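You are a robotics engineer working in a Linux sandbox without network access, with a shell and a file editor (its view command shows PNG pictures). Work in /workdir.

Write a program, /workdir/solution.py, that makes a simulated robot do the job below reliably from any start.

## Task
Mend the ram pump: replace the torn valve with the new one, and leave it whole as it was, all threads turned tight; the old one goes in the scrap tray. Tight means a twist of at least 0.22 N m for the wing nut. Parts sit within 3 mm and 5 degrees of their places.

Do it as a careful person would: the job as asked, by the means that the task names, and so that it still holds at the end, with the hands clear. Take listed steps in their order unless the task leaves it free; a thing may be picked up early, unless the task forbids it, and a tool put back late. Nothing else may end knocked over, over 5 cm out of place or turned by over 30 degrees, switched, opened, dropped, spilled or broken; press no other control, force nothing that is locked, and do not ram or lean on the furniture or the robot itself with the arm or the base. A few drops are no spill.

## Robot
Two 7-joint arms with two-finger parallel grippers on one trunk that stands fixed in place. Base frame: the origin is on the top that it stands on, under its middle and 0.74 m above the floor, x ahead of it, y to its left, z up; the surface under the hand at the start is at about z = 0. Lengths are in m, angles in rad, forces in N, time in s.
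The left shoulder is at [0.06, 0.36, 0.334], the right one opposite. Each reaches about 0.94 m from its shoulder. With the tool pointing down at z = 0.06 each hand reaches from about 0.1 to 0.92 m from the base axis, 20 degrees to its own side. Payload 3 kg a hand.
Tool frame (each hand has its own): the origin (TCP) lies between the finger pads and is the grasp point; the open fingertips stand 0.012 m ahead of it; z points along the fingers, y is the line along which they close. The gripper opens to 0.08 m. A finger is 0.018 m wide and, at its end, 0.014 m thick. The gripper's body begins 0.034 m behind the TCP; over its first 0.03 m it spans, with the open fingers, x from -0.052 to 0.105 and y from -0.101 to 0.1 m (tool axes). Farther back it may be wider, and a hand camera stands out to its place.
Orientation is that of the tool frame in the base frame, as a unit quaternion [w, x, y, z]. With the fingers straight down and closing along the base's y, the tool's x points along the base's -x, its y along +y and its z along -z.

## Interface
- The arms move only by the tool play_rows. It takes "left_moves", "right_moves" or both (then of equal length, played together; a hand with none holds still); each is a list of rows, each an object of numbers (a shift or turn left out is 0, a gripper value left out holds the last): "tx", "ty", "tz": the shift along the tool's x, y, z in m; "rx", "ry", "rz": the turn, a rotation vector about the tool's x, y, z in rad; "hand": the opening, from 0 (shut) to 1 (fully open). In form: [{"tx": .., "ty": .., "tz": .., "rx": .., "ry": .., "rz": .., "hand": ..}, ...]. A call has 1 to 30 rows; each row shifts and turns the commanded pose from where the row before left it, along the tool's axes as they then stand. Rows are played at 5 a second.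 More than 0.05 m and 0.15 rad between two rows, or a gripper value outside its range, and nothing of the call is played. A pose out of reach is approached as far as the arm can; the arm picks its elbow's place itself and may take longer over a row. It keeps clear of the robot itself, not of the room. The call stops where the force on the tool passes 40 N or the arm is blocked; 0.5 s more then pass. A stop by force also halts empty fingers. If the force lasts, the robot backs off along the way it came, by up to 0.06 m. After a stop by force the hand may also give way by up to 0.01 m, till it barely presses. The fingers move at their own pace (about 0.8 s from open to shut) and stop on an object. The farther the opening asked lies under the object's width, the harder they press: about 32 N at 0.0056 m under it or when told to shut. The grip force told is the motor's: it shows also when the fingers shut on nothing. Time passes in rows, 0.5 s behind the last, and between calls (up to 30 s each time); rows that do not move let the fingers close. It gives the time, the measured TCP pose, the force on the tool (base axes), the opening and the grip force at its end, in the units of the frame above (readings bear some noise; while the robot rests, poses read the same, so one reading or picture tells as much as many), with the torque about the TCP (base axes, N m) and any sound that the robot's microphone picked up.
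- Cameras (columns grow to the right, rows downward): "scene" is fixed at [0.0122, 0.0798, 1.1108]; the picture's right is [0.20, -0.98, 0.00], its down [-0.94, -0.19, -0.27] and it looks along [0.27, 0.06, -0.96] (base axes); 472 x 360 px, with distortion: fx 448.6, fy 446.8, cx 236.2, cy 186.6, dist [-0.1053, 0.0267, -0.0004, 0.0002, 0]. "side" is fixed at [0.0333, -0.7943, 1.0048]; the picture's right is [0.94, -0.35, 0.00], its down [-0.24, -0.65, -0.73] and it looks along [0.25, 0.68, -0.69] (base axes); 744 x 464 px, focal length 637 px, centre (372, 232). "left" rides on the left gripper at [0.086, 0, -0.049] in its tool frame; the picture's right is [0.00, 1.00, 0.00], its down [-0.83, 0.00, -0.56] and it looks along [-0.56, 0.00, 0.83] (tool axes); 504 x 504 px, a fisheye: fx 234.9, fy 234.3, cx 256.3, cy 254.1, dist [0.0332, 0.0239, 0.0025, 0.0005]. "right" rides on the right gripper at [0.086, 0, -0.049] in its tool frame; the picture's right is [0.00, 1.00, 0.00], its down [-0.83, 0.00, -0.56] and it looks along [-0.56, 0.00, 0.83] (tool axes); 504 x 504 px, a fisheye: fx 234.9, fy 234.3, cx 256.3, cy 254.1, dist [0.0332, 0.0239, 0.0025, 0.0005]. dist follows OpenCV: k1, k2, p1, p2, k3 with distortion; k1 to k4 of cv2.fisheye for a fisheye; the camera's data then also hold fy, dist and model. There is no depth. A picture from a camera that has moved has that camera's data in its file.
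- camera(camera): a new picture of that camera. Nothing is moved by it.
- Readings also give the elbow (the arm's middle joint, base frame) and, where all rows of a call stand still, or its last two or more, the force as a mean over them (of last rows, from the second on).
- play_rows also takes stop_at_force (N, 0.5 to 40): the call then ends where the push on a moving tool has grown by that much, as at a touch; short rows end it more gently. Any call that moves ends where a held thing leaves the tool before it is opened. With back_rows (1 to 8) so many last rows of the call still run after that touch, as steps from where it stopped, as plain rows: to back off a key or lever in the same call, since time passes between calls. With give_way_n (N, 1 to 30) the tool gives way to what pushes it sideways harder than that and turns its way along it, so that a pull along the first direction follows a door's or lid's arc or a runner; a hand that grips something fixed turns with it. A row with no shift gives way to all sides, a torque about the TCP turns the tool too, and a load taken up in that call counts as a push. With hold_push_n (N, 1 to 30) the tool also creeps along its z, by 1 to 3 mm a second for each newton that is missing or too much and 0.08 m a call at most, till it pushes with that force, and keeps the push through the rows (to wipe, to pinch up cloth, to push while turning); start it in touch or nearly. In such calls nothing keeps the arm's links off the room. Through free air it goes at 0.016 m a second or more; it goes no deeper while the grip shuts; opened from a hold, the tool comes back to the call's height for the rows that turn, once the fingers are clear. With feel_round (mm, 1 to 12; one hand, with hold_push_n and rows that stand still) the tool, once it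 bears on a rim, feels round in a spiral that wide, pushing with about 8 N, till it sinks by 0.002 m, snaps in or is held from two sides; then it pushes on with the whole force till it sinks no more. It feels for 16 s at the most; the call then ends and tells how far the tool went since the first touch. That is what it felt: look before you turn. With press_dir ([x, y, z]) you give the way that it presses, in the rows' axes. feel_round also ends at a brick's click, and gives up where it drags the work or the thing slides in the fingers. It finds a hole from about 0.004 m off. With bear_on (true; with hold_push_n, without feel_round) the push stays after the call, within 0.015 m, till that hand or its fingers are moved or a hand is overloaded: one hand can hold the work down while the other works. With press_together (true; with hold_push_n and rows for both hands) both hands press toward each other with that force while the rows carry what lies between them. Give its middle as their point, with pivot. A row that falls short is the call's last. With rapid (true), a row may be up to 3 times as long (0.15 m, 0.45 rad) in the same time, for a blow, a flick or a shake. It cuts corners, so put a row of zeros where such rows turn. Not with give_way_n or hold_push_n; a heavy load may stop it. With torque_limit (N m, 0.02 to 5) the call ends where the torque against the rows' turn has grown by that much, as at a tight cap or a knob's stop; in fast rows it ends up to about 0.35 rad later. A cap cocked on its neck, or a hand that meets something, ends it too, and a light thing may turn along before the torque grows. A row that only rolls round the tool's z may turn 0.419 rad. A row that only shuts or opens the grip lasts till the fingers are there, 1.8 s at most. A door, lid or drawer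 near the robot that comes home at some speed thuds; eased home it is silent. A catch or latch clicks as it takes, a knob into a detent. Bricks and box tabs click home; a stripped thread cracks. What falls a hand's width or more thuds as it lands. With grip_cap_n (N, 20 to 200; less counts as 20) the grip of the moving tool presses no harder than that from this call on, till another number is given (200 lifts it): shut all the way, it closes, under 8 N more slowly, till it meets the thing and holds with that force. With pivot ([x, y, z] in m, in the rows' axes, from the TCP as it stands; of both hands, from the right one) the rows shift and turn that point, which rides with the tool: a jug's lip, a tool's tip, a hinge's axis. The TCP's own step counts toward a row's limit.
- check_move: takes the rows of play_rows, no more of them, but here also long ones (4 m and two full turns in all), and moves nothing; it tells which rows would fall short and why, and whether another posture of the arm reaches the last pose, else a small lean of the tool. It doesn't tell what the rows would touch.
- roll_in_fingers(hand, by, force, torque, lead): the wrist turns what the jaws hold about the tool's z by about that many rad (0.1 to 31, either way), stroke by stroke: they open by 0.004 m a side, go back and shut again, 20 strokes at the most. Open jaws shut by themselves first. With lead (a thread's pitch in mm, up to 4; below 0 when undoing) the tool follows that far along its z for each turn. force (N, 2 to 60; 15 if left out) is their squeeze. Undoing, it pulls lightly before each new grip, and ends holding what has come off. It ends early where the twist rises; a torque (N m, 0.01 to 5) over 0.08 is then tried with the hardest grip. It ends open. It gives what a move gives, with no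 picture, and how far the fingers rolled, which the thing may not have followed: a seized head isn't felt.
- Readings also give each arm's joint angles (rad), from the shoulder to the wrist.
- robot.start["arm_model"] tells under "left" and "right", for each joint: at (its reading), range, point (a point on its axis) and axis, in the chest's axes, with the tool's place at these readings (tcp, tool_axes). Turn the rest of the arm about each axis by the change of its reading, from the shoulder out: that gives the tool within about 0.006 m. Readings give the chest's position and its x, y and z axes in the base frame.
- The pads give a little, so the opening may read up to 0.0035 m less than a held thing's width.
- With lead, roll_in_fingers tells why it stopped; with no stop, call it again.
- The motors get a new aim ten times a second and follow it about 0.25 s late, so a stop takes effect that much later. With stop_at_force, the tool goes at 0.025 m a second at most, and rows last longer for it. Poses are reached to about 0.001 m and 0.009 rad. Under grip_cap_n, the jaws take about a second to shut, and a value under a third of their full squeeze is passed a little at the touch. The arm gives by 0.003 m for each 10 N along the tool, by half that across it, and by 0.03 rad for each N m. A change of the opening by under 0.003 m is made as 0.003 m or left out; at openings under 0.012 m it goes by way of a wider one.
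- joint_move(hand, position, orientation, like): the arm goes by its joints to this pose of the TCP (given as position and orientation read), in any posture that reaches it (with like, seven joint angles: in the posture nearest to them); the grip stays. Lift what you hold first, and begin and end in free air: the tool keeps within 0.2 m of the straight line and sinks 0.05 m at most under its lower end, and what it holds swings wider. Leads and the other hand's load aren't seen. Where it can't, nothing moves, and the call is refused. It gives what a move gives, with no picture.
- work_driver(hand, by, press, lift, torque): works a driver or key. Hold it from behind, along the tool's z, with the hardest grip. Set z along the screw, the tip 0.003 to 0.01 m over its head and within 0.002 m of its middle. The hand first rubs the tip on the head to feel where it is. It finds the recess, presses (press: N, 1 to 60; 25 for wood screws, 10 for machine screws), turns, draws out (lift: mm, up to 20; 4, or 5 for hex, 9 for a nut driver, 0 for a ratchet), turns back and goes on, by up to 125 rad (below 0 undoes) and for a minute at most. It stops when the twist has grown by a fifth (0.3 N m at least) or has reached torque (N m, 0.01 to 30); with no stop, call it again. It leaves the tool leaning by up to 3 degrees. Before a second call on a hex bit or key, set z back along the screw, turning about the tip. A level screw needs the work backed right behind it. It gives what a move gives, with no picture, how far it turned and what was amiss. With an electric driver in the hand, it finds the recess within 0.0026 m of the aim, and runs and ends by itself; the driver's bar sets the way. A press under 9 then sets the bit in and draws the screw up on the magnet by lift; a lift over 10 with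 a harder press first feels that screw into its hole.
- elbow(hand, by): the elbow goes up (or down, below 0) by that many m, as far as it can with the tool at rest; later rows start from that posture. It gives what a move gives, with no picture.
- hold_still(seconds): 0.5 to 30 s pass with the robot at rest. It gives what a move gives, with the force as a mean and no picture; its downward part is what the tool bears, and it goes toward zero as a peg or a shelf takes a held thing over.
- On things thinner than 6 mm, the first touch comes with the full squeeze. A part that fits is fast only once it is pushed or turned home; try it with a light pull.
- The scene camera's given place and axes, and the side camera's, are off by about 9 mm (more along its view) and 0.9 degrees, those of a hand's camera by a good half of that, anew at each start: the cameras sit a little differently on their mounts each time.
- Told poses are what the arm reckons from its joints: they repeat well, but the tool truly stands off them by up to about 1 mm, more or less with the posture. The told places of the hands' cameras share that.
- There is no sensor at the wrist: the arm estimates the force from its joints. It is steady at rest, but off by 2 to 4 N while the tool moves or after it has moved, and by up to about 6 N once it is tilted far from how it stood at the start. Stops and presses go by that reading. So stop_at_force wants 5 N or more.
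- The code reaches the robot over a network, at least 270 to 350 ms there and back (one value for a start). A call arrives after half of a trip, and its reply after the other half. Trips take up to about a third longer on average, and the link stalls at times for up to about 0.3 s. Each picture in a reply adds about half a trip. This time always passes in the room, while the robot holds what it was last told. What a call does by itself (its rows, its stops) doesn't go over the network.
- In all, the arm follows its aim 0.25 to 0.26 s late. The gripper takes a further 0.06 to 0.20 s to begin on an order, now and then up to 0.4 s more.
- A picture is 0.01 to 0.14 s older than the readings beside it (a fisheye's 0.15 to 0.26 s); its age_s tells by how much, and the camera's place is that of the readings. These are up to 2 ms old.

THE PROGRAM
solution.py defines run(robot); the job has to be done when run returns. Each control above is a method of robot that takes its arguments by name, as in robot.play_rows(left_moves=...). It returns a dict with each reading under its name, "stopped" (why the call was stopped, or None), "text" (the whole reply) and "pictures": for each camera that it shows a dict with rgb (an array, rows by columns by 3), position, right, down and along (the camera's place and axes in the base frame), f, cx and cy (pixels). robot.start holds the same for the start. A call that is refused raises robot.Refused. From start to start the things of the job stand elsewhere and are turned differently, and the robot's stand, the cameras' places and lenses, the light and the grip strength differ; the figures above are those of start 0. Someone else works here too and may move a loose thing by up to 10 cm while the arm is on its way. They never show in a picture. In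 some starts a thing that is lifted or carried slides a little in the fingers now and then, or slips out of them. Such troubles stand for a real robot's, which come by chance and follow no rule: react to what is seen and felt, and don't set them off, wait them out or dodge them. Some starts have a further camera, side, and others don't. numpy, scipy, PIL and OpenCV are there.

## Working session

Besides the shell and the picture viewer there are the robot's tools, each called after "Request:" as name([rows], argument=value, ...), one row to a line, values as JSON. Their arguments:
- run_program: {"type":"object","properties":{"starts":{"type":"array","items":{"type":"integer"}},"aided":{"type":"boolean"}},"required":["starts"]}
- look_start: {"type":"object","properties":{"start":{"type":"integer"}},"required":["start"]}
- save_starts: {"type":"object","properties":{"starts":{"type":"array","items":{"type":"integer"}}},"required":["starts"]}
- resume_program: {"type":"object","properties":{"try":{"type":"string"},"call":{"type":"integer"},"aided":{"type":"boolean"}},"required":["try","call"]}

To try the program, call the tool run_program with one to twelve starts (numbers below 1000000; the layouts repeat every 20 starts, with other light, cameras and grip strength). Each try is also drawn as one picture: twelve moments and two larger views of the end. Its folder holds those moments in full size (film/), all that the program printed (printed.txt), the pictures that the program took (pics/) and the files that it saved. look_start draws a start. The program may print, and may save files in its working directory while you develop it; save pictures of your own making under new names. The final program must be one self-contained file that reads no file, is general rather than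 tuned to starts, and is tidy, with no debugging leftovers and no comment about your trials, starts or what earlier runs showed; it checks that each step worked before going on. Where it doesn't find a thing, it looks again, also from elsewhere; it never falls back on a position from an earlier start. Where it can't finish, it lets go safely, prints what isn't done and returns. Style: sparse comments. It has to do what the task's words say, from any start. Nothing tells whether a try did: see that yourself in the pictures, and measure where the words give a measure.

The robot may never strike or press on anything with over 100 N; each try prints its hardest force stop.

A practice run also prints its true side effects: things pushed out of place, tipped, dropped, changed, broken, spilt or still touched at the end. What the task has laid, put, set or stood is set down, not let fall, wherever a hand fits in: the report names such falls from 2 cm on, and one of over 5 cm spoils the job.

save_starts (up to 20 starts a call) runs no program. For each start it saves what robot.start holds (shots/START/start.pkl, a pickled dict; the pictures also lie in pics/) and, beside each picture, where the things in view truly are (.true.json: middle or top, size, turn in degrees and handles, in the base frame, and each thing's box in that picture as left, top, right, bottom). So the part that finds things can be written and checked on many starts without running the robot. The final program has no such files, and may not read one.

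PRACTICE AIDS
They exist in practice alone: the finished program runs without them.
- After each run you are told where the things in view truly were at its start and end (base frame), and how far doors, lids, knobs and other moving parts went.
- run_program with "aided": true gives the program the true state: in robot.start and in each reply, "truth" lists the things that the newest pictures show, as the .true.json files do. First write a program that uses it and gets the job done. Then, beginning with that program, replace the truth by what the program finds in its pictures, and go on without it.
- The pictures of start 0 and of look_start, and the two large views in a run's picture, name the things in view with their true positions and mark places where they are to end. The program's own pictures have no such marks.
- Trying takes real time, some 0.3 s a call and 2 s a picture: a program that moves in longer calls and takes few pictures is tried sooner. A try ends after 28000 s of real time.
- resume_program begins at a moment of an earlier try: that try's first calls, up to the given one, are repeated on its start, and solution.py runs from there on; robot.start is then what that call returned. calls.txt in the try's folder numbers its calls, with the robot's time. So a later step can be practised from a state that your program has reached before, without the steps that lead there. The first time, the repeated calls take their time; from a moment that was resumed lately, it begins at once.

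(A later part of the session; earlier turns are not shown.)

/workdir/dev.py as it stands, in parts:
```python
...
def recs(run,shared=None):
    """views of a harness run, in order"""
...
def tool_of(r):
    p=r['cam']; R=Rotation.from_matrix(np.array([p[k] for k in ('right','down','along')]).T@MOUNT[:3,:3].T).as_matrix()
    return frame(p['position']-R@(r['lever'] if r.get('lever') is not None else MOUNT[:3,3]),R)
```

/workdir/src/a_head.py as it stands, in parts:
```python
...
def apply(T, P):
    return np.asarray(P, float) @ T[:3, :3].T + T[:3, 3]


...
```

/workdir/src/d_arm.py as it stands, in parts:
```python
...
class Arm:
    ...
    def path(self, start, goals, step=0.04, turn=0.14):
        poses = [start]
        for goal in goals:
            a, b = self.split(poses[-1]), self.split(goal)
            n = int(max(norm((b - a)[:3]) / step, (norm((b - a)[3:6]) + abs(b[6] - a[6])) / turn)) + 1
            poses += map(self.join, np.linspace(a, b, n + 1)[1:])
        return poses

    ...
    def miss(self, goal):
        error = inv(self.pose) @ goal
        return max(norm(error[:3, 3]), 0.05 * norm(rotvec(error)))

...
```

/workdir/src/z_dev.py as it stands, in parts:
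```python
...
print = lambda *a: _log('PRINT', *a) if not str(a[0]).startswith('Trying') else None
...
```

```bash
cd /workdir && cat src/b_shapes.py src/c_vision.py; cat dev.py t14.py t9.py t20.py then.py ed.py
```

```text
# ---------------------------------------------------------------- shapes (in mm, origin under the middle)

def ring(r, z, x=0.0, n=24):
    a = np.arange(n) * 2 * np.pi / n
    return np.c_[x + r * np.cos(a), r * np.sin(a), np.full(n, z)]


def lathe(*profile, x=0.0):
    return np.vstack([ring(r * 1.005, z, x) for r, z in profile])


def box(xs, ys, zs):
    return np.array(list(itertools.product(xs, ys, zs)), float)


class Shape:
    """Convex solids, and further lines given as (points, outward normal)."""

    def __init__(self, solids, lines=(), step=1.0):
        self.solids, self.lines = solids, list(lines)
        self.planes, edges = [], []
        for corners in solids:
            hull = ConvexHull(corners)
            self.planes.append(np.unique(hull.equations.round(6), axis=0) * [1, 1, 1, MM])
            normals = hull.equations[:, :3]
            for i, face in enumerate(hull.simplices):
                for k, j in enumerate(hull.neighbors[i]):
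                    if j > i and normals[i] @ normals[j] < 0.99999:
                        edges.append((*corners[np.delete(face, k)], normals[i], normals[j], normals[i] @ normals[j] < 0.8))
        for points, normal in lines:
            points = np.array(points, float)
            edges += [(a, b, normal, normal, True) for a, b in zip(points, points[1:])]
        rows = []
        for a, b, left, right, sharp in edges:
            length = norm(b - a)
            n = max(1, round(length / step))
            rows += [np.r_[(a + t * (b - a)) * MM, (b - a) / length, left, right, sharp, length * MM / n]
                     for t in (np.arange(n) + 0.5) / n]
        self.rows = np.array(rows)
        self.points = self.rows[:, :3]

    def hides(self, P, eye):
        hidden = np.zeros(len(P), bool)
        for planes in self.planes:
            a = P @ planes[:, :3].T + planes[:, 3] + 0.2 * MM
            b = planes[:, :3] @ eye + planes[:, 3] + 0.2 * MM
            t = a / (a - b + 1e-12)
            enter = np.where((a > 0) & (b <= 0), t, 0).max(1)
            leave = np.where((a <= 0) & (b > 0), t, 1).min(1)
            hidden |= (enter < leave) & ~((a > 0) & (b > 0)).any(1)
        return hidden

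    def edges(self, eye):
        """Points, directions and lengths of the edges that show from the eye."""
        rows = self.rows
        left, right = (((eye - self.points) * rows[:, k:k + 3]).sum(1) > 0 for k in (6, 9))
        rows = rows[(left != right) | (left & (rows[:, 12] > 0))]
        rows = rows[~self.hides(rows[:, :3], eye)]
        return rows[:, :3], rows[:, 3:6], rows[:, 13]


def hole(r, z, x=0.0, side=1):
    points = ring(r, z, x)
    return np.vstack([points, points[:1]]), side * UP


def raised(shape, z):
    return ([corners + z * UP for corners in shape.solids],
            [(points + z * UP, normal) for points, normal in shape.lines])


STUD_X, SEAT_Z, YOKE_Z, NUT_Z, STUD_TOP = 55, 70, 182, 192, 202.5
WING = ((6, 1), (19.7, 10.5), (19.7, 21), (12.3, 21), (6, 8.7))
NUT = Shape([lathe((8.3, 0), (8.2, 11))]
            + [np.array([(s * r, y, z) for r, z in WING for y in (-1.5, 1.5)]) for s in (1, -1)],
            [hole(3.8, 11), hole(3.8, 0, side=-1)], 0.7)
VALVE = Shape([lathe((18, 0), (18, 3.9)), lathe((7.6, 3.9), (7.6, 21.8))],
              [hole(3.2, 21.8), hole(3.2, 0, side=-1)], 0.8)
YOKE = Shape([box((-70, 70), (-15, 15), (0, 10))],
             [hole(r, z, x, side) for r, x in ((4.75, -STUD_X), (9.6, 0), (4.75, STUD_X))
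              for z, side in ((10, 1), (0, -1))], 1.2)
DOME = Shape([lathe((35.3, 0), (35.3, 5.3)),
              lathe((28.8, 5.3), (28.8, 92.6), (26.2, 102), (19.5, 108), (12.7, 112)),
              lathe((8.8, 112), (8.8, 122), (7, 124))], step=1.5)
PUMP = Shape(raised(YOKE, YOKE_Z)[0] + raised(DOME, SEAT_Z)[0]
             + [lathe((8.3, NUT_Z), (8.2, NUT_Z + 11), x=x) for x in (-STUD_X, STUD_X)],
             raised(YOKE, YOKE_Z)[1], 1.5)
PLATE = box((-120, 130), (-55, 55), (0, 10))
CASTING = Shape([lathe((r, a), (r, b))[:, ::-1] + 30 * UP for r, a, b in ((18, -130, 102), (21, -142, -130), (14, -163, -142))]
                + [lathe((40, 58.5), (40, SEAT_Z)), box((-67, 67), (-12, 12), (58, SEAT_Z)), lathe((3, SEAT_Z), (3, 94.5)),
                   lathe((22, 30), (22, 80), x=102), lathe((14, 88), (14, 107), x=102),
                   lathe((6, -70), (6, -30))[:, [0, 2, 1]] + 45 * UP]
                + [lathe((4, SEAT_Z), (4, STUD_TOP), x=x) for x in (-STUD_X, STUD_X)]
                + [lathe((7, 10), (7, 24), x=x) + [0, y, 0] for x in (-104, 114) for y in (-39, 39)], step=3)
RIM = [(x + 8 * np.cos(a), y + 8 * np.sin(a)) for k, (x, y) in enumerate(((56, 41), (-56, 41), (-56, -41), (56, -41)))
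       for a in (k + np.linspace(0, 1, 4)) * np.pi / 2]
TRAY = Shape([], [([(x, y, 28) for x, y in RIM + RIM[:1]], UP)], 3)


def finger_solids(width):
    a = width / MM / 2 - 0.3
    solids = []
    for s in (1, -1):
        solids += [box((-9.5, 9.5), (s * a, s * (a + 14.5)), (-6.5, 11.5)),
                   np.vstack([box((-9.5, 9.5), (s * (a + 8), s * (a + 14.5)), [-6]),
                              box((-11, 11), (s * (a + 16), s * (a + 27)), [-30])])]
    return Shape(solids, step=6)


def finger_lines(width):
    a = width / MM / 2
    lines = (((9, 3, 9.3), (9, 11, 9.3)), ((9, 9.5, 8), (9, 9.6, -4)),
             ((7, 8.5, -6), (-7, 8.5, -6)), ((-8.2, 2, -6), (-8.2, 7, -6)))
    return Shape([], [([(x, s * (a + y), z) for x, y, z in line], -UP) for line in lines for s in (1, -1)], 0.8)


# ---------------------------------------------------------------- vision

MOUNT = frame((0.0861, 0, -0.0489), np.array([[0, 1, 0], [-0.8271, 0, -0.562], [-0.562, 0, 0.8271]]).T)


def sample(image, uv, how=cv2.INTER_LINEAR):
    flat = uv.reshape(-1, 2).astype(np.float32)
    rows = -(-len(flat) // 1024)
    out = cv2.remap(image, np.resize(flat, (max(rows, 1), 1024, 2)), None, how)
    return out.reshape(-1, *image.shape[2:])[:len(flat)].reshape(*uv.shape[:-1], *image.shape[2:])


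class View:
    """One picture of the hand's fisheye camera."""

    def __init__(self, picture, tool, width, mount):
        self.focal = np.array([picture['f'], picture.get('fy', picture['f'])])
        self.centre = np.array([picture['cx'], picture['cy']])
        self.dist, self.tool = list(picture['dist'][:4]), tool
        self.mount, self.width, self.fingers = mount, width, finger_solids(width)
        rgb = cv2.GaussianBlur(picture['rgb'].astype(np.float32), (0, 0), 0.7)
        r, g, b = np.moveaxis(np.sqrt(rgb / 255 + 0.01), 2, 0)
        self.features = np.dstack([(r + g + b) / 3, 2.5 * (r - g), 2.5 * (b - (r + g) / 2)])
        v, u = np.indices(r.shape)
        self.inside = (np.hypot(u - self.centre[0], v - self.centre[1]) < 262) & (v < 400)
        self.open = self.inside & (v < 305)
        self.tints = self.classify(rgb + 4)
        self.grain = {}

    def classify(self, rgb):
        """Colour masks, judged against the colour of the table's wood."""
        a, b = np.log(rgb[..., 0] / rgb[..., 1]), np.log(rgb[..., 2] / rgb[..., 1])
        brown = self.open & (a > 0.08) & (a < 0.5) & (b < -0.1) & (b > -0.6)
        a0, b0 = (np.median(a[brown]), np.median(b[brown])) if brown.sum() > 500 else (0.23, -0.29)
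        a, b = a - a0, b - b0
        pale = (b - a) / (a0 - b0)
        masks = dict(wood=(abs(a) < 0.14) & (pale < 0.22) & (b > -0.22),
                     red=(a > 0.3) & (a + b > 0.15),
                     brass=(b < -0.3) & (a + b < -0.2) & (a > -0.2),
                     grey=(pale > 0.22) & (a > -0.38))
        return {name: (mask & self.inside).astype(np.float32) for name, mask in masks.items()}

    @property
    def camera(self):
        return self.tool @ self.mount

    def pixels(self, Q):
        r = np.maximum(np.hypot(Q[..., 0], Q[..., 1]), 1e-9)
        angle = np.minimum(np.arctan2(r, Q[..., 2]), 1.5)
        radius = angle * np.polyval(self.dist[::-1] + [1], angle * angle)
        return Q[..., :2] * (radius / r)[..., None] * self.focal + self.centre

    def project(self, P):
        return self.pixels(apply(inv(self.camera), P))

    def contour(self, shape, T, screens=None):
        """The shape's visible edges at pose T: points, pixels, normals and weights."""
        eye = self.camera[:3, 3]
        P, along, length = shape.edges(apply(inv(T), eye))
        placed = apply(T, P)
        uv = self.project(placed)
        keep = sample(self.inside.astype(np.float32), uv) > 0.99
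        for screen, pose in [] if screens is None else [(self.fingers, self.tool), *screens]:
            keep &= ~screen.hides(apply(inv(pose), placed), apply(inv(pose), eye))
        tangent = (self.project(apply(T, P + 1e-4 * along)) - uv) * 1e4
        scale = norm(tangent, axis=1) + 1e-9
        normal = tangent[:, ::-1] * [-1, 1] / scale[:, None]
        return P[keep], uv[keep], normal[keep], np.minimum(scale * length, 3)[keep]

    def support(self, uv, normal, blur):
        """How clearly an edge with this normal runs through each pixel, from -1 to 1."""
        if blur not in self.grain:
            gx, gy = (cv2.Sobel(self.features, cv2.CV_32F, *order, scale=0.25) for order in ((1, 0), (0, 1)))
            grain = np.dstack([(gx * gx - gy * gy).sum(2), (2 * gx * gy).sum(2)])
            grain /= (gx * gx + gy * gy).sum(2)[..., None] + 0.06 ** 2
            self.grain[blur] = cv2.GaussianBlur(grain, (0, 0), blur)
        nx, ny = normal.T
        return (sample(self.grain[blur], uv) * np.c_[nx * nx - ny * ny, 2 * nx * ny]).sum(-1)

    def snap(self, uv, normal, radius):
        """The nearest clear edge along each normal, and its weight."""
        s = np.arange(-2 * radius - 3, 2 * radius + 4) / 2
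        profile = sample(self.features, uv[:, None] + normal[:, None] * s[:, None], cv2.INTER_CUBIC)
        slope, s = norm(profile[:, 4:] - profile[:, :-4], axis=2), s[3:-3]
        before, peak, after = slope[:, :-2], slope[:, 1:-1], slope[:, 2:]
        score = ((peak >= before) & (peak > after)) * np.minimum(peak, 0.12) * np.exp(-(s / radius) ** 2)
        best = np.arange(len(uv)), score.argmax(1)
        before, peak, after, found = before[best], peak[best], after[best], score[best] > 0
        offset = s[best[1]] + found * 0.25 * (after - before) / np.maximum(2 * peak - before - after, 1e-6)
        return uv + normal * offset[:, None], found * np.clip((peak - 0.02) / 0.05, 0, 1)


def adjust(sights, spread, radii=(3, 2, 2, 1.5, 1.5)):
    """Least squares on edges. A sight is (view, shape, pose as a function of x, screens); x has this prior spread."""
    x = np.zeros(len(spread))
    for radius in radii:
        slopes, misses, weights = [], [], []
        for view, shape, pose, screens in sights:
            P, uv, normal, length = view.contour(shape, pose(x * spread), screens)
            edge, clear = view.snap(uv, normal, radius)
            moved = [view.project(apply(pose((x + 0.01 * e) * spread), P)) for e in np.eye(len(x))]
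            slopes.append(np.array([((m - uv) * normal).sum(1) / 0.01 for m in moved]).T)
            misses.append(((uv - edge) * normal).sum(1))
            weights.append(clear * length)
        J, miss, weight = (np.concatenate(k) for k in (slopes, misses, weights))
        step = np.zeros(len(x))
        for _ in range(6):
            Jw = J.T * 0.2 * weight / (1 + ((miss + J @ step) / (0.35 * radius)) ** 2)
            step = -np.linalg.solve(Jw @ J + np.eye(len(x)), Jw @ miss + x)
        x += step
    return x * spread


def refine(views, shape, T, spread, screens=(), about=None):
    """Fits a pose. The spread (mm along and degrees round the axes of the frame `about`) says how free it is."""
    about = frame(T[:3, 3]) if about is None else about
    rest = inv(about) @ T

    def pose(x):
        return about @ frame(x[:3], x[3:]) @ rest
    return pose(adjust([(view, shape, pose, screens) for view in views], np.array(spread) * np.repeat([MM, DEG], 3)))


def match(views, shape, T, screens=(), shifts=np.zeros((1, 3)), blur=0.5):
    """The mean edge support of the shape at pose T, for each shift of it."""
    total, count = np.zeros(len(shifts)), 10.0
    for view in views:
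        P, _, normal, weight = view.contour(shape, T, screens)
        some = slice(None, None, 1 + len(P) * len(shifts) // 60000)
        total += view.support(view.project(apply(T, P[some]) + shifts[:, None]), normal[some], blur) @ weight[some]
        count += weight[some].sum()
    return total / count


def grid(step, *reach):
    return box(*(np.arange(-(r // step), r // step + 1) * step for r in reach)) * MM


def search(views, shape, poses, shifts, refit, screens=(), blur=1.5, tries=4):
    """Tries each pose at each shift and refits the likeliest. Returns the best pose and its support."""
    scores = np.array([match(views, shape, T, screens, shifts, blur) for T in poses])
    found = []
    for _ in range(tries):
        i, k = np.unravel_index(scores.argmax(), scores.shape)
        T = refit(shifted(poses[i], shifts[k]))
        found.append((T, match(views, shape, T, screens)[0]))
        scores[i, norm(shifts - shifts[k], axis=1) < 3.1 * MM] = -1
    return max(found, key=lambda pair: pair[1])


def poll(views, votes, P, screens):
    """The mean vote of the views that have P in the open."""
    total = count = 0.0
    for view, vote in zip(views, votes):
        clear = view.open.astype(np.uint8)
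        for shape, T in screens:
            for corners in shape.solids:
                cv2.fillConvexPoly(clear, cv2.convexHull(view.project(apply(T, corners * MM)).round().astype(np.int32)), 0)
        seen = sample(cv2.erode(clear, None).astype(np.float32), view.project(P))
        total, count = total + seen * vote, count + seen
    return total / np.maximum(count, 1)


def share(views, tint, P, screens=()):
    return poll(views, (sample(view.tints[tint], view.project(P)) for view in views), P, screens)


def change(views, earlier, P, screens):
    def vote(view, old):
        gain = np.median(old.features[old.open, 0] / view.features[old.open, 0])
        now, uv = gain * sample(view.features, view.project(P)), old.project(P)
        low, high = (sample(bound(old.features, None), uv) for bound in (cv2.erode, cv2.dilate))
        return np.minimum(norm(now - np.clip(now, low, high), axis=-1) / 0.06, 1)
    return poll(views, map(vote, views, earlier), P, screens)


def find_fingers(views):
    """Shifts the camera's mount, which all views share, to where the fingers show."""
    layers = [(grid(1, 14, 14, 0) + z * MM * UP) @ MOUNT[:3, :3].T for z in range(-32, 33, 2)]
    score = [sum(match([v], finger_lines(v.width), v.tool, None, shifts @ v.tool[:3, :3].T, 1.0) for v in views)
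             for shifts in layers]
    views[0].mount[:3, 3] -= np.vstack(layers)[np.argmax(score)]


def calibrate(views, pump=None):
    """Corrects the camera's mount by the fingers and, if given, the pump."""
    mount = views[0].mount

    def seen(view, T):
        return lambda x: view.tool @ inv(frame(x[:3], x[3:6])) @ inv(view.tool) @ T(x)

    def body(x):
        return pump @ frame(x[6:9], x[9] * UP)
    sights = [(v, finger_lines(v.width), seen(v, lambda x, v=v: v.tool), None) for v in views]
    sights += [] if pump is None else [(v, PUMP, seen(v, body), ()) for v in views]
    turn = 0.01 * DEG if pump is None else DEG
    x = adjust(sights, np.array([3 * MM] * 3 + [turn] * 3 + [4 * MM] * 3 + [3 * DEG]), (5, 4, 3, 3, 2, 2, 1.5, 1.5))
    mount[:] = frame(x[:3], x[3:6]) @ mount
    return None if pump is None else body(x)

import glob,pickle,sys,time
src=''.join(open(f).read() for f in sorted(glob.glob('/workdir/src/[a-y]_*.py')))
exec(compile(src,'main','exec'))
np.set_printoptions(precision=2,suppress=True,linewidth=200)
def load(run,mount=None):
    mount=MOUNT.copy() if mount is None else mount;out={}
    for r in pickle.load(open(f'/workdir/runs/{run}/rec.pkl','rb')):
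        r['cam']['rgb']=cv2.imdecode(r['png'],1); v=View(r['cam'],r['read']['right_width'],mount); v.truth=r['truth'];v.read=r['read'];v.rgb=r['cam']['rgb'];out[r['tag']]=v
    return out
def truths(V): return {t['name']:t for v in V.values() for t in v.truth}
def pos(t): return np.array(t.get('centre',t.get('top')))
def draw(v,items,c,hw=(60,45),sc=3,gain=1.3):
    u=v.project(np.array(c,float)).astype(int);x,y=np.clip(u-hw,0,504-2*np.array(hw));w,h=2*hw[0],2*hw[1]
    im=cv2.resize(np.clip(v.rgb[y:y+h,x:x+w,::-1]*gain,0,255).astype(np.uint8),None,fx=sc,fy=sc,interpolation=cv2.INTER_CUBIC)
    for sh,T,bl in items:
        for p in (v.contour(sh,T,bl)[1]-[x,y]+0.5)*sc-0.5:
            if 0<=p[0]<im.shape[1]-1 and 0<=p[1]<im.shape[0]-1: im[int(p[1]):int(p[1])+1+(sc>2),int(p[0]):int(p[0])+1+(sc>2)]=(255,255,0)
    return im
def tile(ims,cols,out='/workdir/m0.png'):
    H=max(i.shape[0] for i in ims); W=max(i.shape[1] for i in ims)
    M=np.zeros((H*((len(ims)+cols-1)//cols),W*cols,3),np.uint8)
    for k,i in enumerate(ims): M[k//cols*H:k//cols*H+i.shape[0],k%cols*W:k%cols*W+i.shape[1]]=i
    cv2.imwrite(out,M)
def recs(run,shared=None):
    """views of a harness run, in order"""
    import os
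    f=open(f'/workdir/runs/{run}/rec.bin','rb');R=[]
    while True:
        try:R.append(pickle.load(f))
        except EOFError:break
    files=[p for p in sorted(glob.glob(f'/workdir/runs/{run}/pics/*_right.png'),key=lambda p:int(os.path.basename(p).split('_')[0])) if not os.path.basename(p).startswith('000')]
    files=files[-len(R):]
    return list(zip(R,files))
def view_of(rf,mount=None):
    r,f=rf;r['cam']['rgb']=cv2.imread(f)[...,::-1].copy()
    v=View(r['cam'],tool_of(r),r['width'],r['mount'] if mount is None else mount);v.truth=r['truth'];v.rgb=r['cam']['rgb'];v.rec=r;return v
def tool_of(r):
    p=r['cam']; R=Rotation.from_matrix(np.array([p[k] for k in ('right','down','along')]).T@MOUNT[:3,:3].T).as_matrix()
    return frame(p['position']-R@(r['lever'] if r.get('lever') is not None else MOUNT[:3,3]),R)
from t9 import *
def restore(run,n,start):
    d=pickle.load(open(f'runs/{run}/state_{n}.pkl','rb')); j=Job(Fake(start))
    j.pump,j.fixed,j.table,j.scrapped=d['pump'],d['fixed'].astype(float),d['table'],d['scrapped']; j.arm.mount[:]=d['mount']
    for q,s in zip(j.parts+[j.tray],d['parts']):
        for k in s: setattr(q,k,s[k])
        q.grip=s['grip'] and Grip(*s['grip'])
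    return j
if __name__=='__main__':
    j=restore('020_start3',206,3); v=view_of([r for r in recs('020_start3') if r[0]['n']==206][0]); setpose(j,v.tool,v.width)
    print(j.arm.split(v.tool)*np.r_[1e3,1e3,1e3,[1/DEG]*4])
    for T in j.route(tool_at((.6447,-.1502,.0445),30*DEG),j.room())[:16]: print(j.arm.split(T)[[0,1,2,6]]*[1e3,1e3,1e3,1/DEG],end=' ')
from dev import *
np.set_printoptions(precision=0,suppress=True,linewidth=220)
class Fake:
    def __init__(s,n): s.start=pickle.load(open(f'shots/{n}/start.pkl','rb'))
    def check_move(s,**k): assert len(k['right_moves'])<=30; return {}
def setpose(j,T,w):
    j.arm.state=dict(j.arm.state,right_position=T[:3,3],right_orientation=np.roll(Rotation.from_matrix(T[:3,:3]).as_quat(),1),right_width=w)
def job(run,n):
    R=recs(run); k=[i for i,r in enumerate(R) if 'take_stock' not in r[0]['stack']][0]; m=R[k][0]['mount']; V=[view_of(r,m) for r in R[:k]]
    j=Job(Fake(n)); p=R[k][0]['pump']; sc=[match(V[:9],CASTING,T,[(PUMP,T)],blur=1)[0] for T in (p,p@spin(np.pi))]
    p=(p,p@spin(np.pi))[int(np.argmax(sc))]; print(run,np.round(np.array(sc)*100),round(heading(p)/DEG),end=' ')
    j.find_pump=lambda:(setattr(j,'pump',p),V[:9])[1]
    def hunt(part,views):
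        part.pose=R[k][0]['tray'] if part is j.tray else R[k][0]['parts'][5][1]; part.state=ASTRAY
        import itertools as it
        print('rank',[i for i,q in enumerate(it.islice(j.leads(part,views),2)) if apart(q,part.pose[:3,3])<.02] if 0 else '',end='')
        return V[9:] if part is j.tray else []
    j.hunt=hunt; j.take_stock(); return j
if __name__=='__main__':
  ims=[]
  for n in (1,2,3,4,6,9,10,11):
    j=job('019_start%d'%n,n); ways=[]; t0=time.time()
    for part in (*j.nuts[::-1],j.yoke,j.dome,j.torn):
        part.grip=part.grips[0]; T=tool_at(apply(part.pose,part.grip.height*UP),j.pump_yaw(part)); part.held=inv(T)@part.pose; part.state=HELD
        setpose(j,shifted(T,(part.lead+.012+(.0075 if part in j.nuts else 0))*UP),part.grip.span)
        if part is j.torn: opts=[Option(T,part.grip,4*abs(x)) for x in (0,-.025,.025) for T in j.stances(part,apply(j.tray.pose,(x,0,.004)))]
        else: opts=[Option(T,part.grip,6*tilt(T@part.held)+c) for pl,c in j.parking(part,T[:3,3]) for T in j.stances(part,pl)]
        g=j.choose(opts,part).pose; r=j.route(shifted(g,.03*UP),j.room()); ways.append(np.array([T[:3,3] for T in r]))
        print(round(norm(j.arm.split(g)[3:6])/DEG),'z%d'%(ways[-1][:,2].max()*1e3),end=', ')
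        part.pose=g@part.held;part.held=None;part.state=PARKED
    o=j.choose([*j.holds(j.fresh),*j.pinches(j.fresh)],j.fresh); print('fresh',o and round(o.drawback,1),'%.0fs'%(time.time()-t0))
    im=cv2.applyColorMap((np.clip(j.room().heights/.3,0,1)**.5*255).astype(np.uint8),cv2.COLORMAP_TURBO)
    for w in ways: cv2.polylines(im,[np.stack(cell(w)[::-1],1).astype(np.int32)],False,(255,255,255))
    ims.append(im[::-1,::-1])
  tile(ims,4)
from t16 import *
j=restore('026_start130',480,10); R=recs('026_start130'); v=view_of([r for r in R if r[0]['n']==480][0]); setpose(j,v.tool,v.width)
print(j.arm.split(v.tool)*np.r_[1e3,1e3,1e3,[1/DEG]*4], j.arm.shoulder)
part=j.fresh; seen=[]
def acc(o): seen.append(o); return False
j.choose([o for o in j.holds(part,part.pose)],part,60,acc)
for o in seen: print(j.arm.split(o.pose)*np.r_[1e3,1e3,1e3,[1/DEG]*4],o.drawback)
tile([cm(j.room().heights)[::-1,::-1]],1)
arm=self.arm; arm.unwind(); part=self.fresh; room=self.room(part); seen=set()
for lean in LEANS:
    line=[]
    for yaw in YAWS:
        T=tips_at(np.r_[part.pose[:2,3],.008],yaw,lean)
        x=arm.split(T); tw=(x[6]-arm.easy_yaw(x[:3]))/DEG
        if abs(tw)>150: line.append('%4s'%'-'); continue
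        goals=[shifted(T,.3*UP),T]
        rows=arm.rows(arm.path(arm.pose,goals,.4,1)); r=arm.robot.check_move(right_moves=rows)
        bad='right hand would fall short' in r
        o=arm.outline(T,.036); lack=[room.lack(o[1],.003)+.0015,room.lack(o[2],WRIST+.003)+WRIST]
        line.append('%4s'%(('X' if bad else 'o')+('p' if lack[0]>0 else '')+('w' if lack[1]>0 else '')))
        if bad:
            t=r['text'][:300]; key=''.join(c for c in t if not c.isdigit())
            if key not in seen: seen.add(key); _log(int(yaw/DEG),int(lean/DEG),t)
    _log('%4d'%round(lean/DEG),''.join(line))
_log('    ',''.join('%4d'%round(y/DEG) for y in YAWS))
raise _Stop()
def sub(f,a,b,n=1):
    f='/workdir/src/'+f; s=open(f).read(); assert a in s,(f,a); open(f,'w').write(s.replace(a,b,n))
def between(f,a,b,new):
    f='/workdir/src/'+f; s=open(f).read(); i=s.index(a); j=s.index(b,i) if b else len(s); open(f,'w').write(s[:i]+new+s[j:])
```

```bash
cd /workdir && sed -n '/^ 4[5-9][0-9] /,$p' runs/035_start145/log.txt | cut -c1-260 | head -90; ls runs/035_start145 runs/035_start145/pics | head -30
```

```text
 451  667   confirm scrap tray q0.78 TRUE-est [-0.7 -0.3  0.9] tilt 0/0
 453  668   check_hold held(-1.0 -0.1 20.4 lean -0.1 0.3) q0.39 alt 0.41 held(-0.0 -0.3 19.0 lean 1.1 0.3) CROOKED w15.2 TRUE-est [-0.4 -0.   1.4] tilt 30/30
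 454  673   . {'stop_at_force': 6} z34.4 F [2.6, 2.2, -1.8] Mz 0.24 w 0.0152 
 455  675   . {'stop_at_force': 6} z30.0 F [1.8, 0.4, -1.7] Mz 0.11 w 0.0152 stopped in row 7 TOUCH
 476  699   locate True q0.66 at (245.0 -243.0 4.0 y-0 t0.3) TRUE-est [0.9 0.9 0.1] tilt 0/0
 476  699  J [ 103  -50  -60  297  -46   64 -256]
 476  699  > pick_up new valve
 477  699   choose [214.8 -79.9  18.6   0.   -0.    0.   30. ] open 36 db 0.0
 483  711   confirm new valve q0.81 TRUE-est [-0.2  0.1  1. ] tilt 0/0
 486  714   confirm new valve q0.79 TRUE-est [-0.2 -0.3  1. ] tilt 0/0
 487  719   . {'stop_at_force': 8} z18.4 F [0.3, 0.7, -0.7] Mz 0.21 w 0.036 
 492  724   close_on w13.6 g5 F[-0.3  0.4 -0.7]
 495  727   check_hold held(-0.7 0.3 19.5 lean 0.0 -0.4) q0.63 alt 0.64 held(-0.8 0.2 18.8 lean 2.5 -0.5) ok w13.6 TRUE-est [-0.7 -1.   1.2] tilt 0/0
 495  727  J [ 91  17   6 291 -31   5  77]
 495  727  > fit new valve
 504  738   check_hold held(-1.4 0.3 19.5 lean 0.0 -0.4) q0.67 alt 0.67 held(-1.4 0.2 19.5 lean -0.3 -0.5) ok w13.6 TRUE-est [-0.6 -1.8  0.7] tilt 0/0
 509  745   . {'stop_at_force': 7} z111.3 F [-0.4, -2.6, 2.0] Mz 0.12 w 0.0136 stopped in row 9 TOUCH
 510  749   . {'hold_push_n': 8, 'feel_round': 3} z109.5 F [-0.1, 2.9, -0.7] Mz 0.18 w 0.0132 the right tool went since the first touch: [-0.0013, 0.0002, -0.002] | stopped in row 5 (right hand): the force on the tool passed its limit at 40 N (the readings are
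 512  750   check_hold held(-2.2 0.2 20.1 lean 10.0 -0.3) q0.40 alt 0.58 held(-2.2 0.1 19.9 lean 10.0 -0.4) CROOKED w13.2 TRUE-est [ 0.6 -0.7  0.6] tilt 12/10
 512  750   !! TROUBLE in lower_home : the new valve did not go home | q0.58 tool (318.3 18.4 109.8 y-125 t179.8) w 0.0132 [ 74  17  21 253  -9  42   7]
 512  750  > recover 
 513  753   . {'stop_at_force': 15} z140.4 F [1.9, 1.0, -1.0] Mz -0.07 w 0.0136 
 515  754   check_hold held(-2.5 0.4 20.1 lean 10.1 -0.3) q0.67 alt 0.68 held(-4.0 0.2 21.3 lean 10.3 -0.5) CROOKED w13.6 TRUE-est [ 0.2 -0.9  1. ] tilt 12/10
 515  754  J [ 73   9  23 254  -4  51   4]
 515  754  > fit new valve
 515  754   > park new valve
 516  754    choose [300.  285.   18.6   0.    0.   -0.  135. ] open 36 db 0.0
 517  754    choose [300.5 286.   19.4  -9.8   2.3   0.   75. ] open 36 db 1.4
 523  765    check_hold held(-2.6 0.3 20.2 lean 10.1 -0.3) q0.69 alt 0.69 held(-3.3 0.3 20.3 lean 12.4 -0.4) CROOKED w13.6 TRUE-est [-0.3 -1.2  1.1] tilt 1/0
 524  768    . {'stop_at_force': 6} z23.1 F [2.2, 0.0, -0.6] Mz 0.09 w 0.0136 
 525  771    . {'stop_at_force': 6} z19.2 F [2.0, -0.3, 0.2] Mz 0.05 w 0.0136 stopped in row 8 TOUCH
 529  775    confirm new valve q0.79 TRUE-est [ 0.4 -0.8  1. ] tilt 0/0
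 529  775   park (300.6 284.8 -0.9 y45 t0.0)
 529  775  J [101  91  27 135 -28 108   5]
 529  775  > pick_up new valve
 530  775   choose [300.6 284.8  18.6   0.   -0.    0.   60. ] open 36 db 0.1
 536  781   confirm new valve q0.82 TRUE-est [ 0.6 -0.7  1. ] tilt 0/0
 539  784   confirm new valve q0.79 TRUE-est [ 0.3 -1.1  1. ] tilt 0/0
 540  789   . {'stop_at_force': 8} z17.3 F [1.3, 0.6, -0.4] Mz 0.18 w 0.0364 
 542  792   close_on w14.0 g5 F[ 2.4 -0.1 -0.7]
 545  794   check_hold held(-1.2 0.1 19.5 lean -0.2 -0.3) q0.61 alt 0.61 held(-1.6 0.0 19.7 lean 1.2 -0.3) ok w13.6 TRUE-est [ 0.  -2.2  0.9] tilt 0/0
 545  794  J [101  84  22 160 -26  72  32]
 545  794  > fit new valve
 551  804   check_hold held(-1.5 0.2 19.5 lean -0.2 -0.3) q0.65 alt 0.64 held(-1.4 0.2 19.5 lean -0.7 -0.4) ok w13.6 TRUE-est [-0.8 -1.5  0.8] tilt 0/0
 556  810   . {'stop_at_force': 7} z111.7 F [0.1, -0.8, 0.6] Mz 0.18 w 0.0136 stopped in row 5 TOUCH
 557  813   . {'hold_push_n': 8, 'feel_round': 3} z111.3 F [1.5, -1.1, 4.2] Mz 0.09 w 0.0136 the right tool went since the first touch: [-0.0001, -0.0008, -0.0001] | stopped in row 5 (right hand): the force on the tool passed its limit at 40 N (the readings ar
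 559  814   check_hold held(-2.4 0.2 19.5 lean -0.2 -0.3) q0.61 alt 0.62 held(-0.8 0.2 18.2 lean -0.3 -0.3) ok w13.6 TRUE-est [-1.8 -3.4  2. ] tilt 0/0
 559  814   !! TROUBLE in lower_home : the new valve did not go home | q0.62 tool (318.6 17.3 111.6 y-125 t179.7) w 0.0136 [ 66  17  28 253 -12  44  10]
 559  814  > recover 
 560  817   . {'stop_at_force': 15} z140.0 F [1.0, -0.5, -0.5] Mz -0.16 w 0.0136 
 562  818   check_hold held(-2.5 0.2 19.5 lean -0.2 -0.3) q0.67 alt 0.69 held(-1.7 0.3 18.7 lean 0.8 -0.4) ok w13.6 TRUE-est [-2.  -3.7  2.4] tilt 0/0
 562  818  J [ 65   9  31 253  -7  51   6]
 562  818  > fit new valve
 568  824   check_hold held(-2.4 0.3 19.5 lean -0.2 -0.3) q0.65 alt 0.68 held(-0.8 0.3 18.2 lean 0.3 -0.4) ok w13.6 TRUE-est [-1.4 -3.   2.1] tilt 0/0
 573  831   . {'stop_at_force': 7} z111.2 F [1.9, -0.4, 1.2] Mz 0.21 w 0.0136 stopped in row 6 TOUCH
 574  834   . {'hold_push_n': 8, 'feel_round': 3} z111.4 F [-0.8, -0.3, 4.9] Mz 0.16 w 0.0136 the right tool went since the first touch: [-0.0007, 0.0024, 0.0004] | stopped in row 5 (right hand): the force on the tool passed its limit at 40 N (the readings are
 576  836   check_hold held(-0.3 0.3 18.6 lean 4.6 -0.3) q0.59 alt 0.63 held(-0.4 0.4 18.8 lean 4.6 -0.4) CROOKED w13.6 TRUE-est [ 0.2 -1.2  0.6] tilt 2/5
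 576  836   !! TROUBLE in lower_home : the new valve did not go home | q0.63 tool (318.4 19.5 112.1 y-125 t179.9) w 0.0136 [ 65  17  30 253 -12  43  10]
 576  836  > recover 
 577  839   . {'stop_at_force': 15} z139.8 F [-0.5, -0.6, -2.1] Mz -0.04 w 0.0136 
 579  840   check_hold held(-0.5 0.3 18.5 lean 4.5 -0.3) q0.69 alt 0.71 held(-1.2 0.2 19.3 lean 3.0 -0.3) CROOKED w13.6 TRUE-est [-0.3 -2.   0.8] tilt 2/5
 579  840  J [ 64   9  32 254  -6  51   6]
 579  840  > fit new valve
 579  840   > park new valve
 580  840    choose [180.1 -44.9  18.6   0.   -0.    0.   45. ] open 36 db 0.1
 581  840    choose [179.9 -45.5  19.1   0.   -0.    0.   45. ] open 36 db 1.4
 587  848    check_hold held(-0.8 0.0 18.6 lean 4.5 -0.3) q0.69 alt 0.71 held(0.4 0.5 18.3 lean -0.1 -0.4) CROOKED w13.6 TRUE-est [-0.5 -1.4  1.1] tilt 1/4
 588  851    . {'stop_at_force': 6} z23.8 F [-0.4, 0.6, -0.3] Mz 0.25 w 0.0136 
 589  854    . {'stop_at_force': 6} z17.3 F [1.1, 0.5, -0.7] Mz 0.14 w 0.0136 stopped in row 9 TOUCH
 593  858    confirm new valve q0.74 TRUE-est [ 0.3 -0.3  1. ] tilt 0/0
 593  858   park (178.7 -45.7 -0.9 y30 t0.0)
 593  858  J [ 66  10  45 290 -30  14  63]
 593  858  > pick_up new valve
 594  858   choose [178.7 -45.7  18.6   0.   -0.    0.   45. ] open 36 db 0.0
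 600  863   confirm new valve q0.81 TRUE-est [0.2 0.5 1. ] tilt 0/0
 603  866   confirm new valve q0.77 TRUE-est [ 0.3 -0.   1. ] tilt 0/0
 604  871   . {'stop_at_force': 8} z18.5 F [0.6, 0.2, -0.2] Mz 0.14 w 0.0356 
 606  873   close_on w14.0 g4 F[ 1.1 -1.5  0.1]
 609  876   check_hold held(-1.5 0.1 19.3 lean 0.1 -0.1) q0.70 alt 0.70 held(-2.0 0.0 19.2 lean 0.7 -0.2) ok w13.6 TRUE-est [-0.5 -1.2  1.5] tilt 0/0
 609  876  J [ 80  20  25 285 -58   9  85]
 609  876  > fit new valve
 618  887   check_hold held(-1.9 0.2 19.3 lean 0.1 -0.1) q0.67 alt 0.67 held(-1.9 0.5 19.2 lean -0.2 -0.2) ok w13.6 TRUE-est [-1.  -2.4  0.8] tilt 0/0
 623  894   . {'stop_at_force': 7} z111.6 F [1.0, 1.7, -0.6] Mz 0.25 w 0.014 stopped in row 6 TOUCH
 624  895   . {'hold_push_n': 8, 'feel_round': 3} z111.2 F [0.5, 1.3, -0.2] Mz 0.18 w 0.014 the right tool went since the first touch: [-0.0003, -0.0003, 0.0002] | stopped in row 4 (right hand): the force on the tool passed its limit at 40 N (the readings are 
 626  896   check_hold held(-2.6 0.2 19.3 lean 0.1 -0.1) q0.61 alt 0.62 held(-1.0 0.2 18.1 lean 0.8 -0.2) ok w14.0 TRUE-est [-0.9 -2.7  1.9] tilt 1/0
 626  896   !! TROUBLE in lower_home : the new valve did not go home | q0.62 tool (318.6 17.5 111.5 y-125 t179.7) w 0.014 [ 51  18  43 253 -17  44  12]
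 626  896  > recover 
 627  899   . {'stop_at_force': 15} z140.7 F [0.3, -0.8, -1.6] Mz 0.03 w 0.0136 
 629  900   check_hold held(-2.6 0.1 19.2 lean 0.1 -0.1) q0.68 alt 0.68 held(-0.7 0.2 17.8 lean 2.3 -0.2) ok w13.6 TRUE-est [-1.3 -3.   1.8] tilt 1/0
 629  900  J [ 49   9  46 253  -8  52   6]
runs/035_start145:
calls.txt
film
film.png
log.txt
pics
printed.txt
rec.bin
solution.py
state_192.pkl
state_204.pkl
state_358.pkl
state_370.pkl
state_383.pkl
state_396.pkl
state_412.pkl
state_425.pkl
state_441.pkl
state_476.pkl
state_495.pkl
state_515.pkl
state_529.pkl
state_545.pkl
state_562.pkl
state_579.pkl
state_593.pkl
state_609.pkl
state_629.pkl
state_649.pkl
state_662.pkl
```

```bash
cd /workdir && grep -n -i "40\|force" runs/035_start142/log.txt | grep -i "pass\|stop.*force.*[3-9][0-9]\|blocked" | cut -c1-260 | head; sed -n '/^ 5[5-9][0-9] /p;/^ 6[0-2][0-9] /p' runs/035_start142/log.txt | cut -c1-260
```

```text
50: 205  302   . {'stop_at_force': 6} z18.9 F [-0.4, -0.5, 0.7] Mz -0.08 w 0.0392 
51: 206  304   . {'stop_at_force': 6} z15.9 F [-0.3, 1.2, 1.9] Mz 0.02 w 0.0392 stopped in row 8 TOUCH
94: 344  499   . {'stop_at_force': 6} z19.6 F [0.3, 0.0, 1.1] Mz -0.01 w 0.0389 
95: 345  501   . {'stop_at_force': 6} z16.2 F [-0.6, 0.6, 3.0] Mz -0.01 w 0.0389 stopped in row 6 TOUCH
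100: 358  518   . {'stop_at_force': 8} z194.6 F [-0.1, 0.8, -0.1] Mz 0.01 w 0.05 
107: 372  540   . {'stop_at_force': 6} z17.8 F [0.6, -0.1, -2.5] Mz 0.0 w 0.0297 
108: 373  543   . {'stop_at_force': 6} z13.7 F [-0.5, -0.2, -1.6] Mz -0.01 w 0.0297 stopped in row 7 TOUCH
113: 385  560   . {'stop_at_force': 8} z163.1 F [0.4, 1.4, 0.7] Mz 0.0 w 0.0797 
120: 401  581   . {'stop_at_force': 6} z95.9 F [0.5, 0.7, -3.3] Mz 0.0 w 0.057 
121: 402  584   . {'stop_at_force': 6} z91.9 F [-1.7, 0.1, -4.7] Mz -0.1 w 0.057 stopped in row 7 TOUCH
 550  784  choose [162.6 -21.5  19.4   0.    0.   -0.  180. ] open 36 db 0.0
 550  784  J [ 19 -32 117 282  62  53  87]
 550  784  > pick_up new valve
 551  784   choose [162.6 -21.5  19.4   0.    0.   -0.  165. ] open 36 db 0.0
 557  796   confirm new valve q0.84 TRUE-est [ 0.9 -0.6  0.2] tilt 0/0
 560  799   confirm new valve q0.81 TRUE-est [ 0.8 -0.8  0.2] tilt 0/0
 561  804   . {'stop_at_force': 8} z19.3 F [-1.3, 0.0, 0.0] Mz 0.11 w 0.0356 
 566  810   . {} z19.8 F [0.8, -0.2, 1.0] Mz -0.06 w 0.013 stopped in row 1 (right hand): the held thing left the tool
 566  810   close_on w13.0 g3 F[ 0.8 -0.2  1. ]
 569  812   check_hold held(-1.1 0.0 19.9 lean 0.2 -0.3) q0.62 alt 0.64 held(-0.5 0.3 19.1 lean 1.5 -0.3) ok w13.2 TRUE-est [ 1.2 -0.9  0.7] tilt 0/0
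 569  812  J [  72   24   38  279  -70   14 -108]
 569  812  > fit new valve
 575  824   check_hold held(-1.5 0.2 19.9 lean 0.3 -0.3) q0.71 alt 0.70 held(-0.3 0.3 19.0 lean 1.4 -0.2) ok w13.2 TRUE-est [-1.2 -1.9  0.2] tilt 0/0
 580  831   . {'stop_at_force': 7} z113.6 F [-0.4, 1.1, 1.3] Mz -0.06 w 0.0132 stopped in row 5 TOUCH
 581  835   . {'hold_push_n': 8, 'feel_round': 3} z111.8 F [1.1, 0.6, 0.5] Mz -0.19 w 0.0135 the right tool went since the first touch: [-0.0001, -0.0004, -0.0012] | stopped in row 5 (right hand): the force on the tool passed its limit at 40 N (the readings ar
 583  836   check_hold held(0.0 0.1 17.3 lean 1.4 -0.2) q0.43 alt 0.68 held(0.3 0.2 17.5 lean 1.4 -0.2) ok w13.2 TRUE-est [-1.1 -1.8 -0.6] tilt 0/1
 583  836   !! TROUBLE in lower_home : the new valve did not go home | q0.68 tool (369.4 69.0 112.0 y-125 t179.7) w 0.0132 [ 67  32  26 229 -16  53  10]
 583  836  > recover 
 584  839   . {'stop_at_force': 15} z142.0 F [0.7, 0.2, -0.4] Mz -0.15 w 0.0132 
 586  840   check_hold held(-0.0 0.1 17.3 lean 1.4 -0.2) q0.72 alt 0.72 held(-1.2 0.1 18.1 lean 0.6 -0.2) ok w13.2 TRUE-est [-1.  -1.4 -0.5] tilt 0/1
 586  840  J [ 66  25  28 229 -13  60   7]
 586  840  > fit new valve
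 595  849   check_hold held(0.0 0.2 17.3 lean 1.4 -0.2) q0.71 alt 0.71 held(-0.7 0.3 17.5 lean 1.7 -0.2) ok w13.2 TRUE-est [-0.1 -0.8 -0.2] tilt 1/0
 600  857   . {'stop_at_force': 7} z94.3 F [2.1, 1.5, 0.6] Mz -0.02 w 0.0151 stopped in row 16 TOUCH
 601  875   . {'hold_push_n': 8, 'feel_round': 3} z88.0 F [-4.1, 16.0, 4.1] Mz -0.02 w 0.0151 the right tool went since the first touch: [0.001, -0.0001, -0.0001]
 603  876   check_hold held(-0.2 0.1 17.2 lean 1.5 -0.2) q0.64 alt 0.65 held(-1.5 0.3 17.8 lean 3.3 -0.3) ok w15.1 TRUE-est [-0.3 -1.6 -0.7] tilt 0/1
 603  876   lower_home off home [1.6 0.3 0.9] F[-4.1 15.9  4.2]
 608  882   confirm new valve q0.75 TRUE-est [-0.8 -0.6  0.2] tilt 0/0
 608  882  J [ 63  29  29 228 -14  59   8]
 608  882  > pick_up air dome
 609  882   choose [224.7 150.5  92.4   0.    0.   -0.  120. ] open 80 db 0.0
 616  891   confirm air dome q0.69 TRUE-est [ 0.3 -0.4  0.1] tilt 0/0
 619  894   confirm air dome q0.69 TRUE-est [ 0.4 -0.7  0.1] tilt 0/0
 620  898   . {'stop_at_force': 8} z92.4 F [0.7, 1.4, 0.6] Mz 0.02 w 0.0799 
 623  902   close_on w57.0 g42 F[-1.   0.7  1.2]
 626  905   check_hold held(-0.5 -0.6 92.6 lean 0.6 0.4) q0.69 alt 0.70 held(-0.8 -0.6 91.1 lean 1.3 0.4) ok w57.0 TRUE-est [ 0.3 -0.7  0.7] tilt 0/0
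 626  905  J [ 75  36  48 226 -30  58 -60]
 626  905  > fit air dome
```

```bash
cd /workdir && cat > t27.py <<'EOF'
from dev import *
import os
np.set_printoptions(precision=1,suppress=True,linewidth=220,sign=' ')
name=sys.argv[1]; key={'new valve':'new valve','wing nut':'wing nut','air dome':'air dome','yoke':'yoke bar'}[name]
for d in sorted(glob.glob('runs/03[0-5]_start*')):
    if not os.path.exists(d+'/rec.bin'): continue
    R=recs(d[5:]); prev=None
    for k,(r,f) in enumerate(R):
        st=r['stack']
        if 'check_hold' in st and 'lower_home' in st and r['truth']:
            P=[p for p in r['parts'] if p[3]=='held']
            if not P or P[0][0]!=name: continue
            tool=tool_of(r); held=P[0][2]
            first=not('lower_home' in R[k-1][0]['stack'])
            if not first: continue
            tv=[t for t in r['truth'] if key in t['name'] and 'centre' in t]; tp=[t for t in r['truth'] if 'pump' in t['name'] or 'body' in t['name']]
            if not tv: continue
            c=min((np.array(t['centre']) for t in tv),key=lambda c:norm(c-tool[:3,3]))
            if k==0: continue
            after=[p for p in R[k+1][0]['parts'] if p[3]=='held']; after=after[0][2] if after else held
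            tr=apply(inv(tool),c)*1e3
            if not hasattr(sys,'o'): sys.o=1; print([t['name'] for t in r['truth']])
            # true pump
            dome=[t for t in R[0][0]['truth'] if 'dome' in t['name']][0]; pe=(np.array(dome['centre'])-r['pump'][:3,3])*1e3; pe[2]-=132
            pt=tool[:3,:3].T@pe
            print(d[5:],r['n'],'held',held[:3,3]*1e3,'after',after[:3,3]*1e3,'true',tr,'pumperr',pt,'miss(after)',tr[:2]-after[:2,3]*1e3-pt[:2],'miss(0)',tr[:2]-pt[:2],'table %.1f'%(r['pump'][2,3]*1e3))
EOF
python3 t27.py 'new valve'
```

```text
['new valve', 'air dome', 'yoke bar', 'wing nut', 'wing nut', 'ram scrap', 'tin oiler', 'scrap tray', 'leaflet']
035_start129 519 held [-0.2  0.2 19.7] after [-0.3  0.1 19.7] true [ 0.5  0.2  8.8] pumperr [-0.6 -0.1 -0.7] miss(after) [ 1.4  0.2] miss(0) [ 1.1  0.3] table -0.7
035_start130 482 held [-0.5 -0.1 19.5] after [-0.4  0.1 19.5] true [ 0.3  1.1  8.5] pumperr [ 0.1  0.6  0.4] miss(after) [ 0.5  0.5] miss(0) [ 0.1  0.5] table 0.4
035_start131 888 held [-1.6 -0.1 19.2] after [-0.6 -0.1 19.2] true [ 0.1 -0.1  8. ] pumperr [-0.3  0.6 -0.9] miss(after) [ 1.  -0.6] miss(0) [ 0.4 -0.7] table -0.9
035_start140 541 held [-1.   0.1 19.8] after [-1.1  0.3 19.8] true [ 0.5 -0.5  7.5] pumperr [-0.3 -0.4 -0.4] miss(after) [ 1.9 -0.4] miss(0) [ 0.8 -0.1] table -0.4
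035_start141 516 held [-0.5 -0.1 19.4] after [-0.6 -0.  19.4] true [ 1.1  1.1  8.7] pumperr [ 0.4  0.1  0.1] miss(after) [ 1.2  1.1] miss(0) [ 0.7  1. ] table 0.1
035_start142 575 held [-1.1  0.  19.9] after [-1.5  0.2 19.9] true [ 0.7 -0.1  8.7] pumperr [ 0.2 -0.4 -0.1] miss(after) [ 2.   0.2] miss(0) [ 0.5  0.4] table -0.1
035_start142 595 held [-0.   0.1 17.3] after [  0.    0.2  17.3] true [ 1.  -0.3  6.5] pumperr [ 0.2 -0.4 -0.1] miss(after) [ 0.8 -0. ] miss(0) [ 0.8  0.2] table -0.1
035_start144 524 held [-0.5 -0.3 20.1] after [-1.   0.  20.2] true [ 0.8 -0.4  9. ] pumperr [ 0.2 -0.4 -0.1] miss(after) [ 1.7  0. ] miss(0) [ 0.6  0. ] table -0.1
035_start145 504 held [-0.7  0.3 19.5] after [-1.4  0.3 19.5] true [ 0.2 -0.2  8. ] pumperr [-1.   0.3 -0.9] miss(after) [ 2.6 -0.8] miss(0) [ 1.2 -0.5] table -0.9
035_start145 551 held [-1.2  0.1 19.5] after [-1.5  0.2 19.5] true [ 0.2 -0.   7.8] pumperr [-1.   0.3 -0.9] miss(after) [ 2.7 -0.5] miss(0) [ 1.2 -0.3] table -0.9
035_start145 568 held [-2.5  0.2 19.5] after [-2.4  0.3 19.5] true [ 0.8 -0.4  6.4] pumperr [-1.   0.3 -0.9] miss(after) [ 4.2 -1. ] miss(0) [ 1.8 -0.7] table -0.9
035_start145 618 held [-1.5  0.1 19.3] after [-1.9  0.2 19.3] true [ 0.6 -0.6  7.7] pumperr [-1.   0.3 -0.9] miss(after) [ 3.5 -1.1] miss(0) [ 1.6 -0.9] table -0.9
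035_start145 638 held [-2.6  0.1 19.2] after [-2.7  0.2 19.2] true [ 0.1 -0.5  6.5] pumperr [-1.   0.3 -0.9] miss(after) [ 3.9 -1. ] miss(0) [ 1.1 -0.8] table -0.9
035_start145 690 held [-0.7  0.1 19.2] after [-1.   0.  19.2] true [ 0.1 -0.4  7.4] pumperr [-1.   0.3 -0.9] miss(after) [ 2.1 -0.7] miss(0) [ 1.1 -0.7] table -0.9
035_start145 743 held [-0.6 -0.1 19.1] after [-1.1  0.1 19.1] true [ 1.7 -0.3  7. ] pumperr [-1.   0.3 -0.9] miss(after) [ 3.8 -0.7] miss(0) [ 2.7 -0.6] table -0.9
035_start145 763 held [-1.2  0.1 19. ] after [-1.3  0.2 19. ] true [ 2.  -0.5  6.2] pumperr [-1.   0.3 -0.9] miss(after) [ 4.3 -0.9] miss(0) [ 3.  -0.8] table -0.9
035_start145 815 held [-1.5  0.1 18.9] after [-1.8  0.3 18.9] true [ 0.7 -0.   6.9] pumperr [-1.   0.3 -0.9] miss(after) [ 3.5 -0.6] miss(0) [ 1.7 -0.3] table -0.9
035_start145 835 held [-2.   0.2 18.8] after [-2.1  0.3 18.8] true [ 0.9 -1.1  6.6] pumperr [-1.   0.3 -0.9] miss(after) [ 3.9 -1.6] miss(0) [ 1.8 -1.3] table -0.9
035_start145 885 held [-1.7  0.1 19.7] after [-2.3  0.3 19.7] true [ 0.  -0.5  7.9] pumperr [-1.   0.3 -0.9] miss(after) [ 3.3 -1.1] miss(0) [ 1.  -0.8] table -0.9
035_start145 902 held [-1.9  0.1 19.7] after [-1.8  0.3 19.6] true [ 1.1 -0.1  6.7] pumperr [-1.   0.3 -0.9] miss(after) [ 3.9 -0.6] miss(0) [ 2.1 -0.4] table -0.9
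035_start145 954 held [-0.4  0.1 19.8] after [-0.7  0.1 19.8] true [ 1.1 -0.6  7.4] pumperr [-1.   0.3 -0.9] miss(after) [ 2.8 -1. ] miss(0) [ 2.1 -0.9] table -0.9
035_start146 730 held [-0.5 -0.  19.2] after [-1.  -0.  24.6] true [ 0.1 -0.2 13. ] pumperr [ 0.3 -0.3 -0.1] miss(after) [ 0.8  0.1] miss(0) [-0.1  0.1] table -0.1
035_start146 785 held [-0.7  0.1 19.7] after [-0.5  0.1 19.7] true [ 1.  -0.8  8.4] pumperr [ 0.3 -0.3 -0.1] miss(after) [ 1.2 -0.6] miss(0) [ 0.8 -0.5] table -0.1
035_start147 521 held [-0.9  0.3 19.3] after [-1.2  0.3 19.3] true [ 1.  -0.4  8.1] pumperr [-0.2 -0.   0.3] miss(after) [ 2.3 -0.7] miss(0) [ 1.1 -0.3] table 0.3
035_start148 489 held [ 0.2 -0.2 19.1] after [ 0.3 -0.  19.1] true [ 0.7  0.5  8.5] pumperr [ 0.1  0.2 -0.1] miss(after) [ 0.3  0.3] miss(0) [ 0.6  0.3] table -0.1
```

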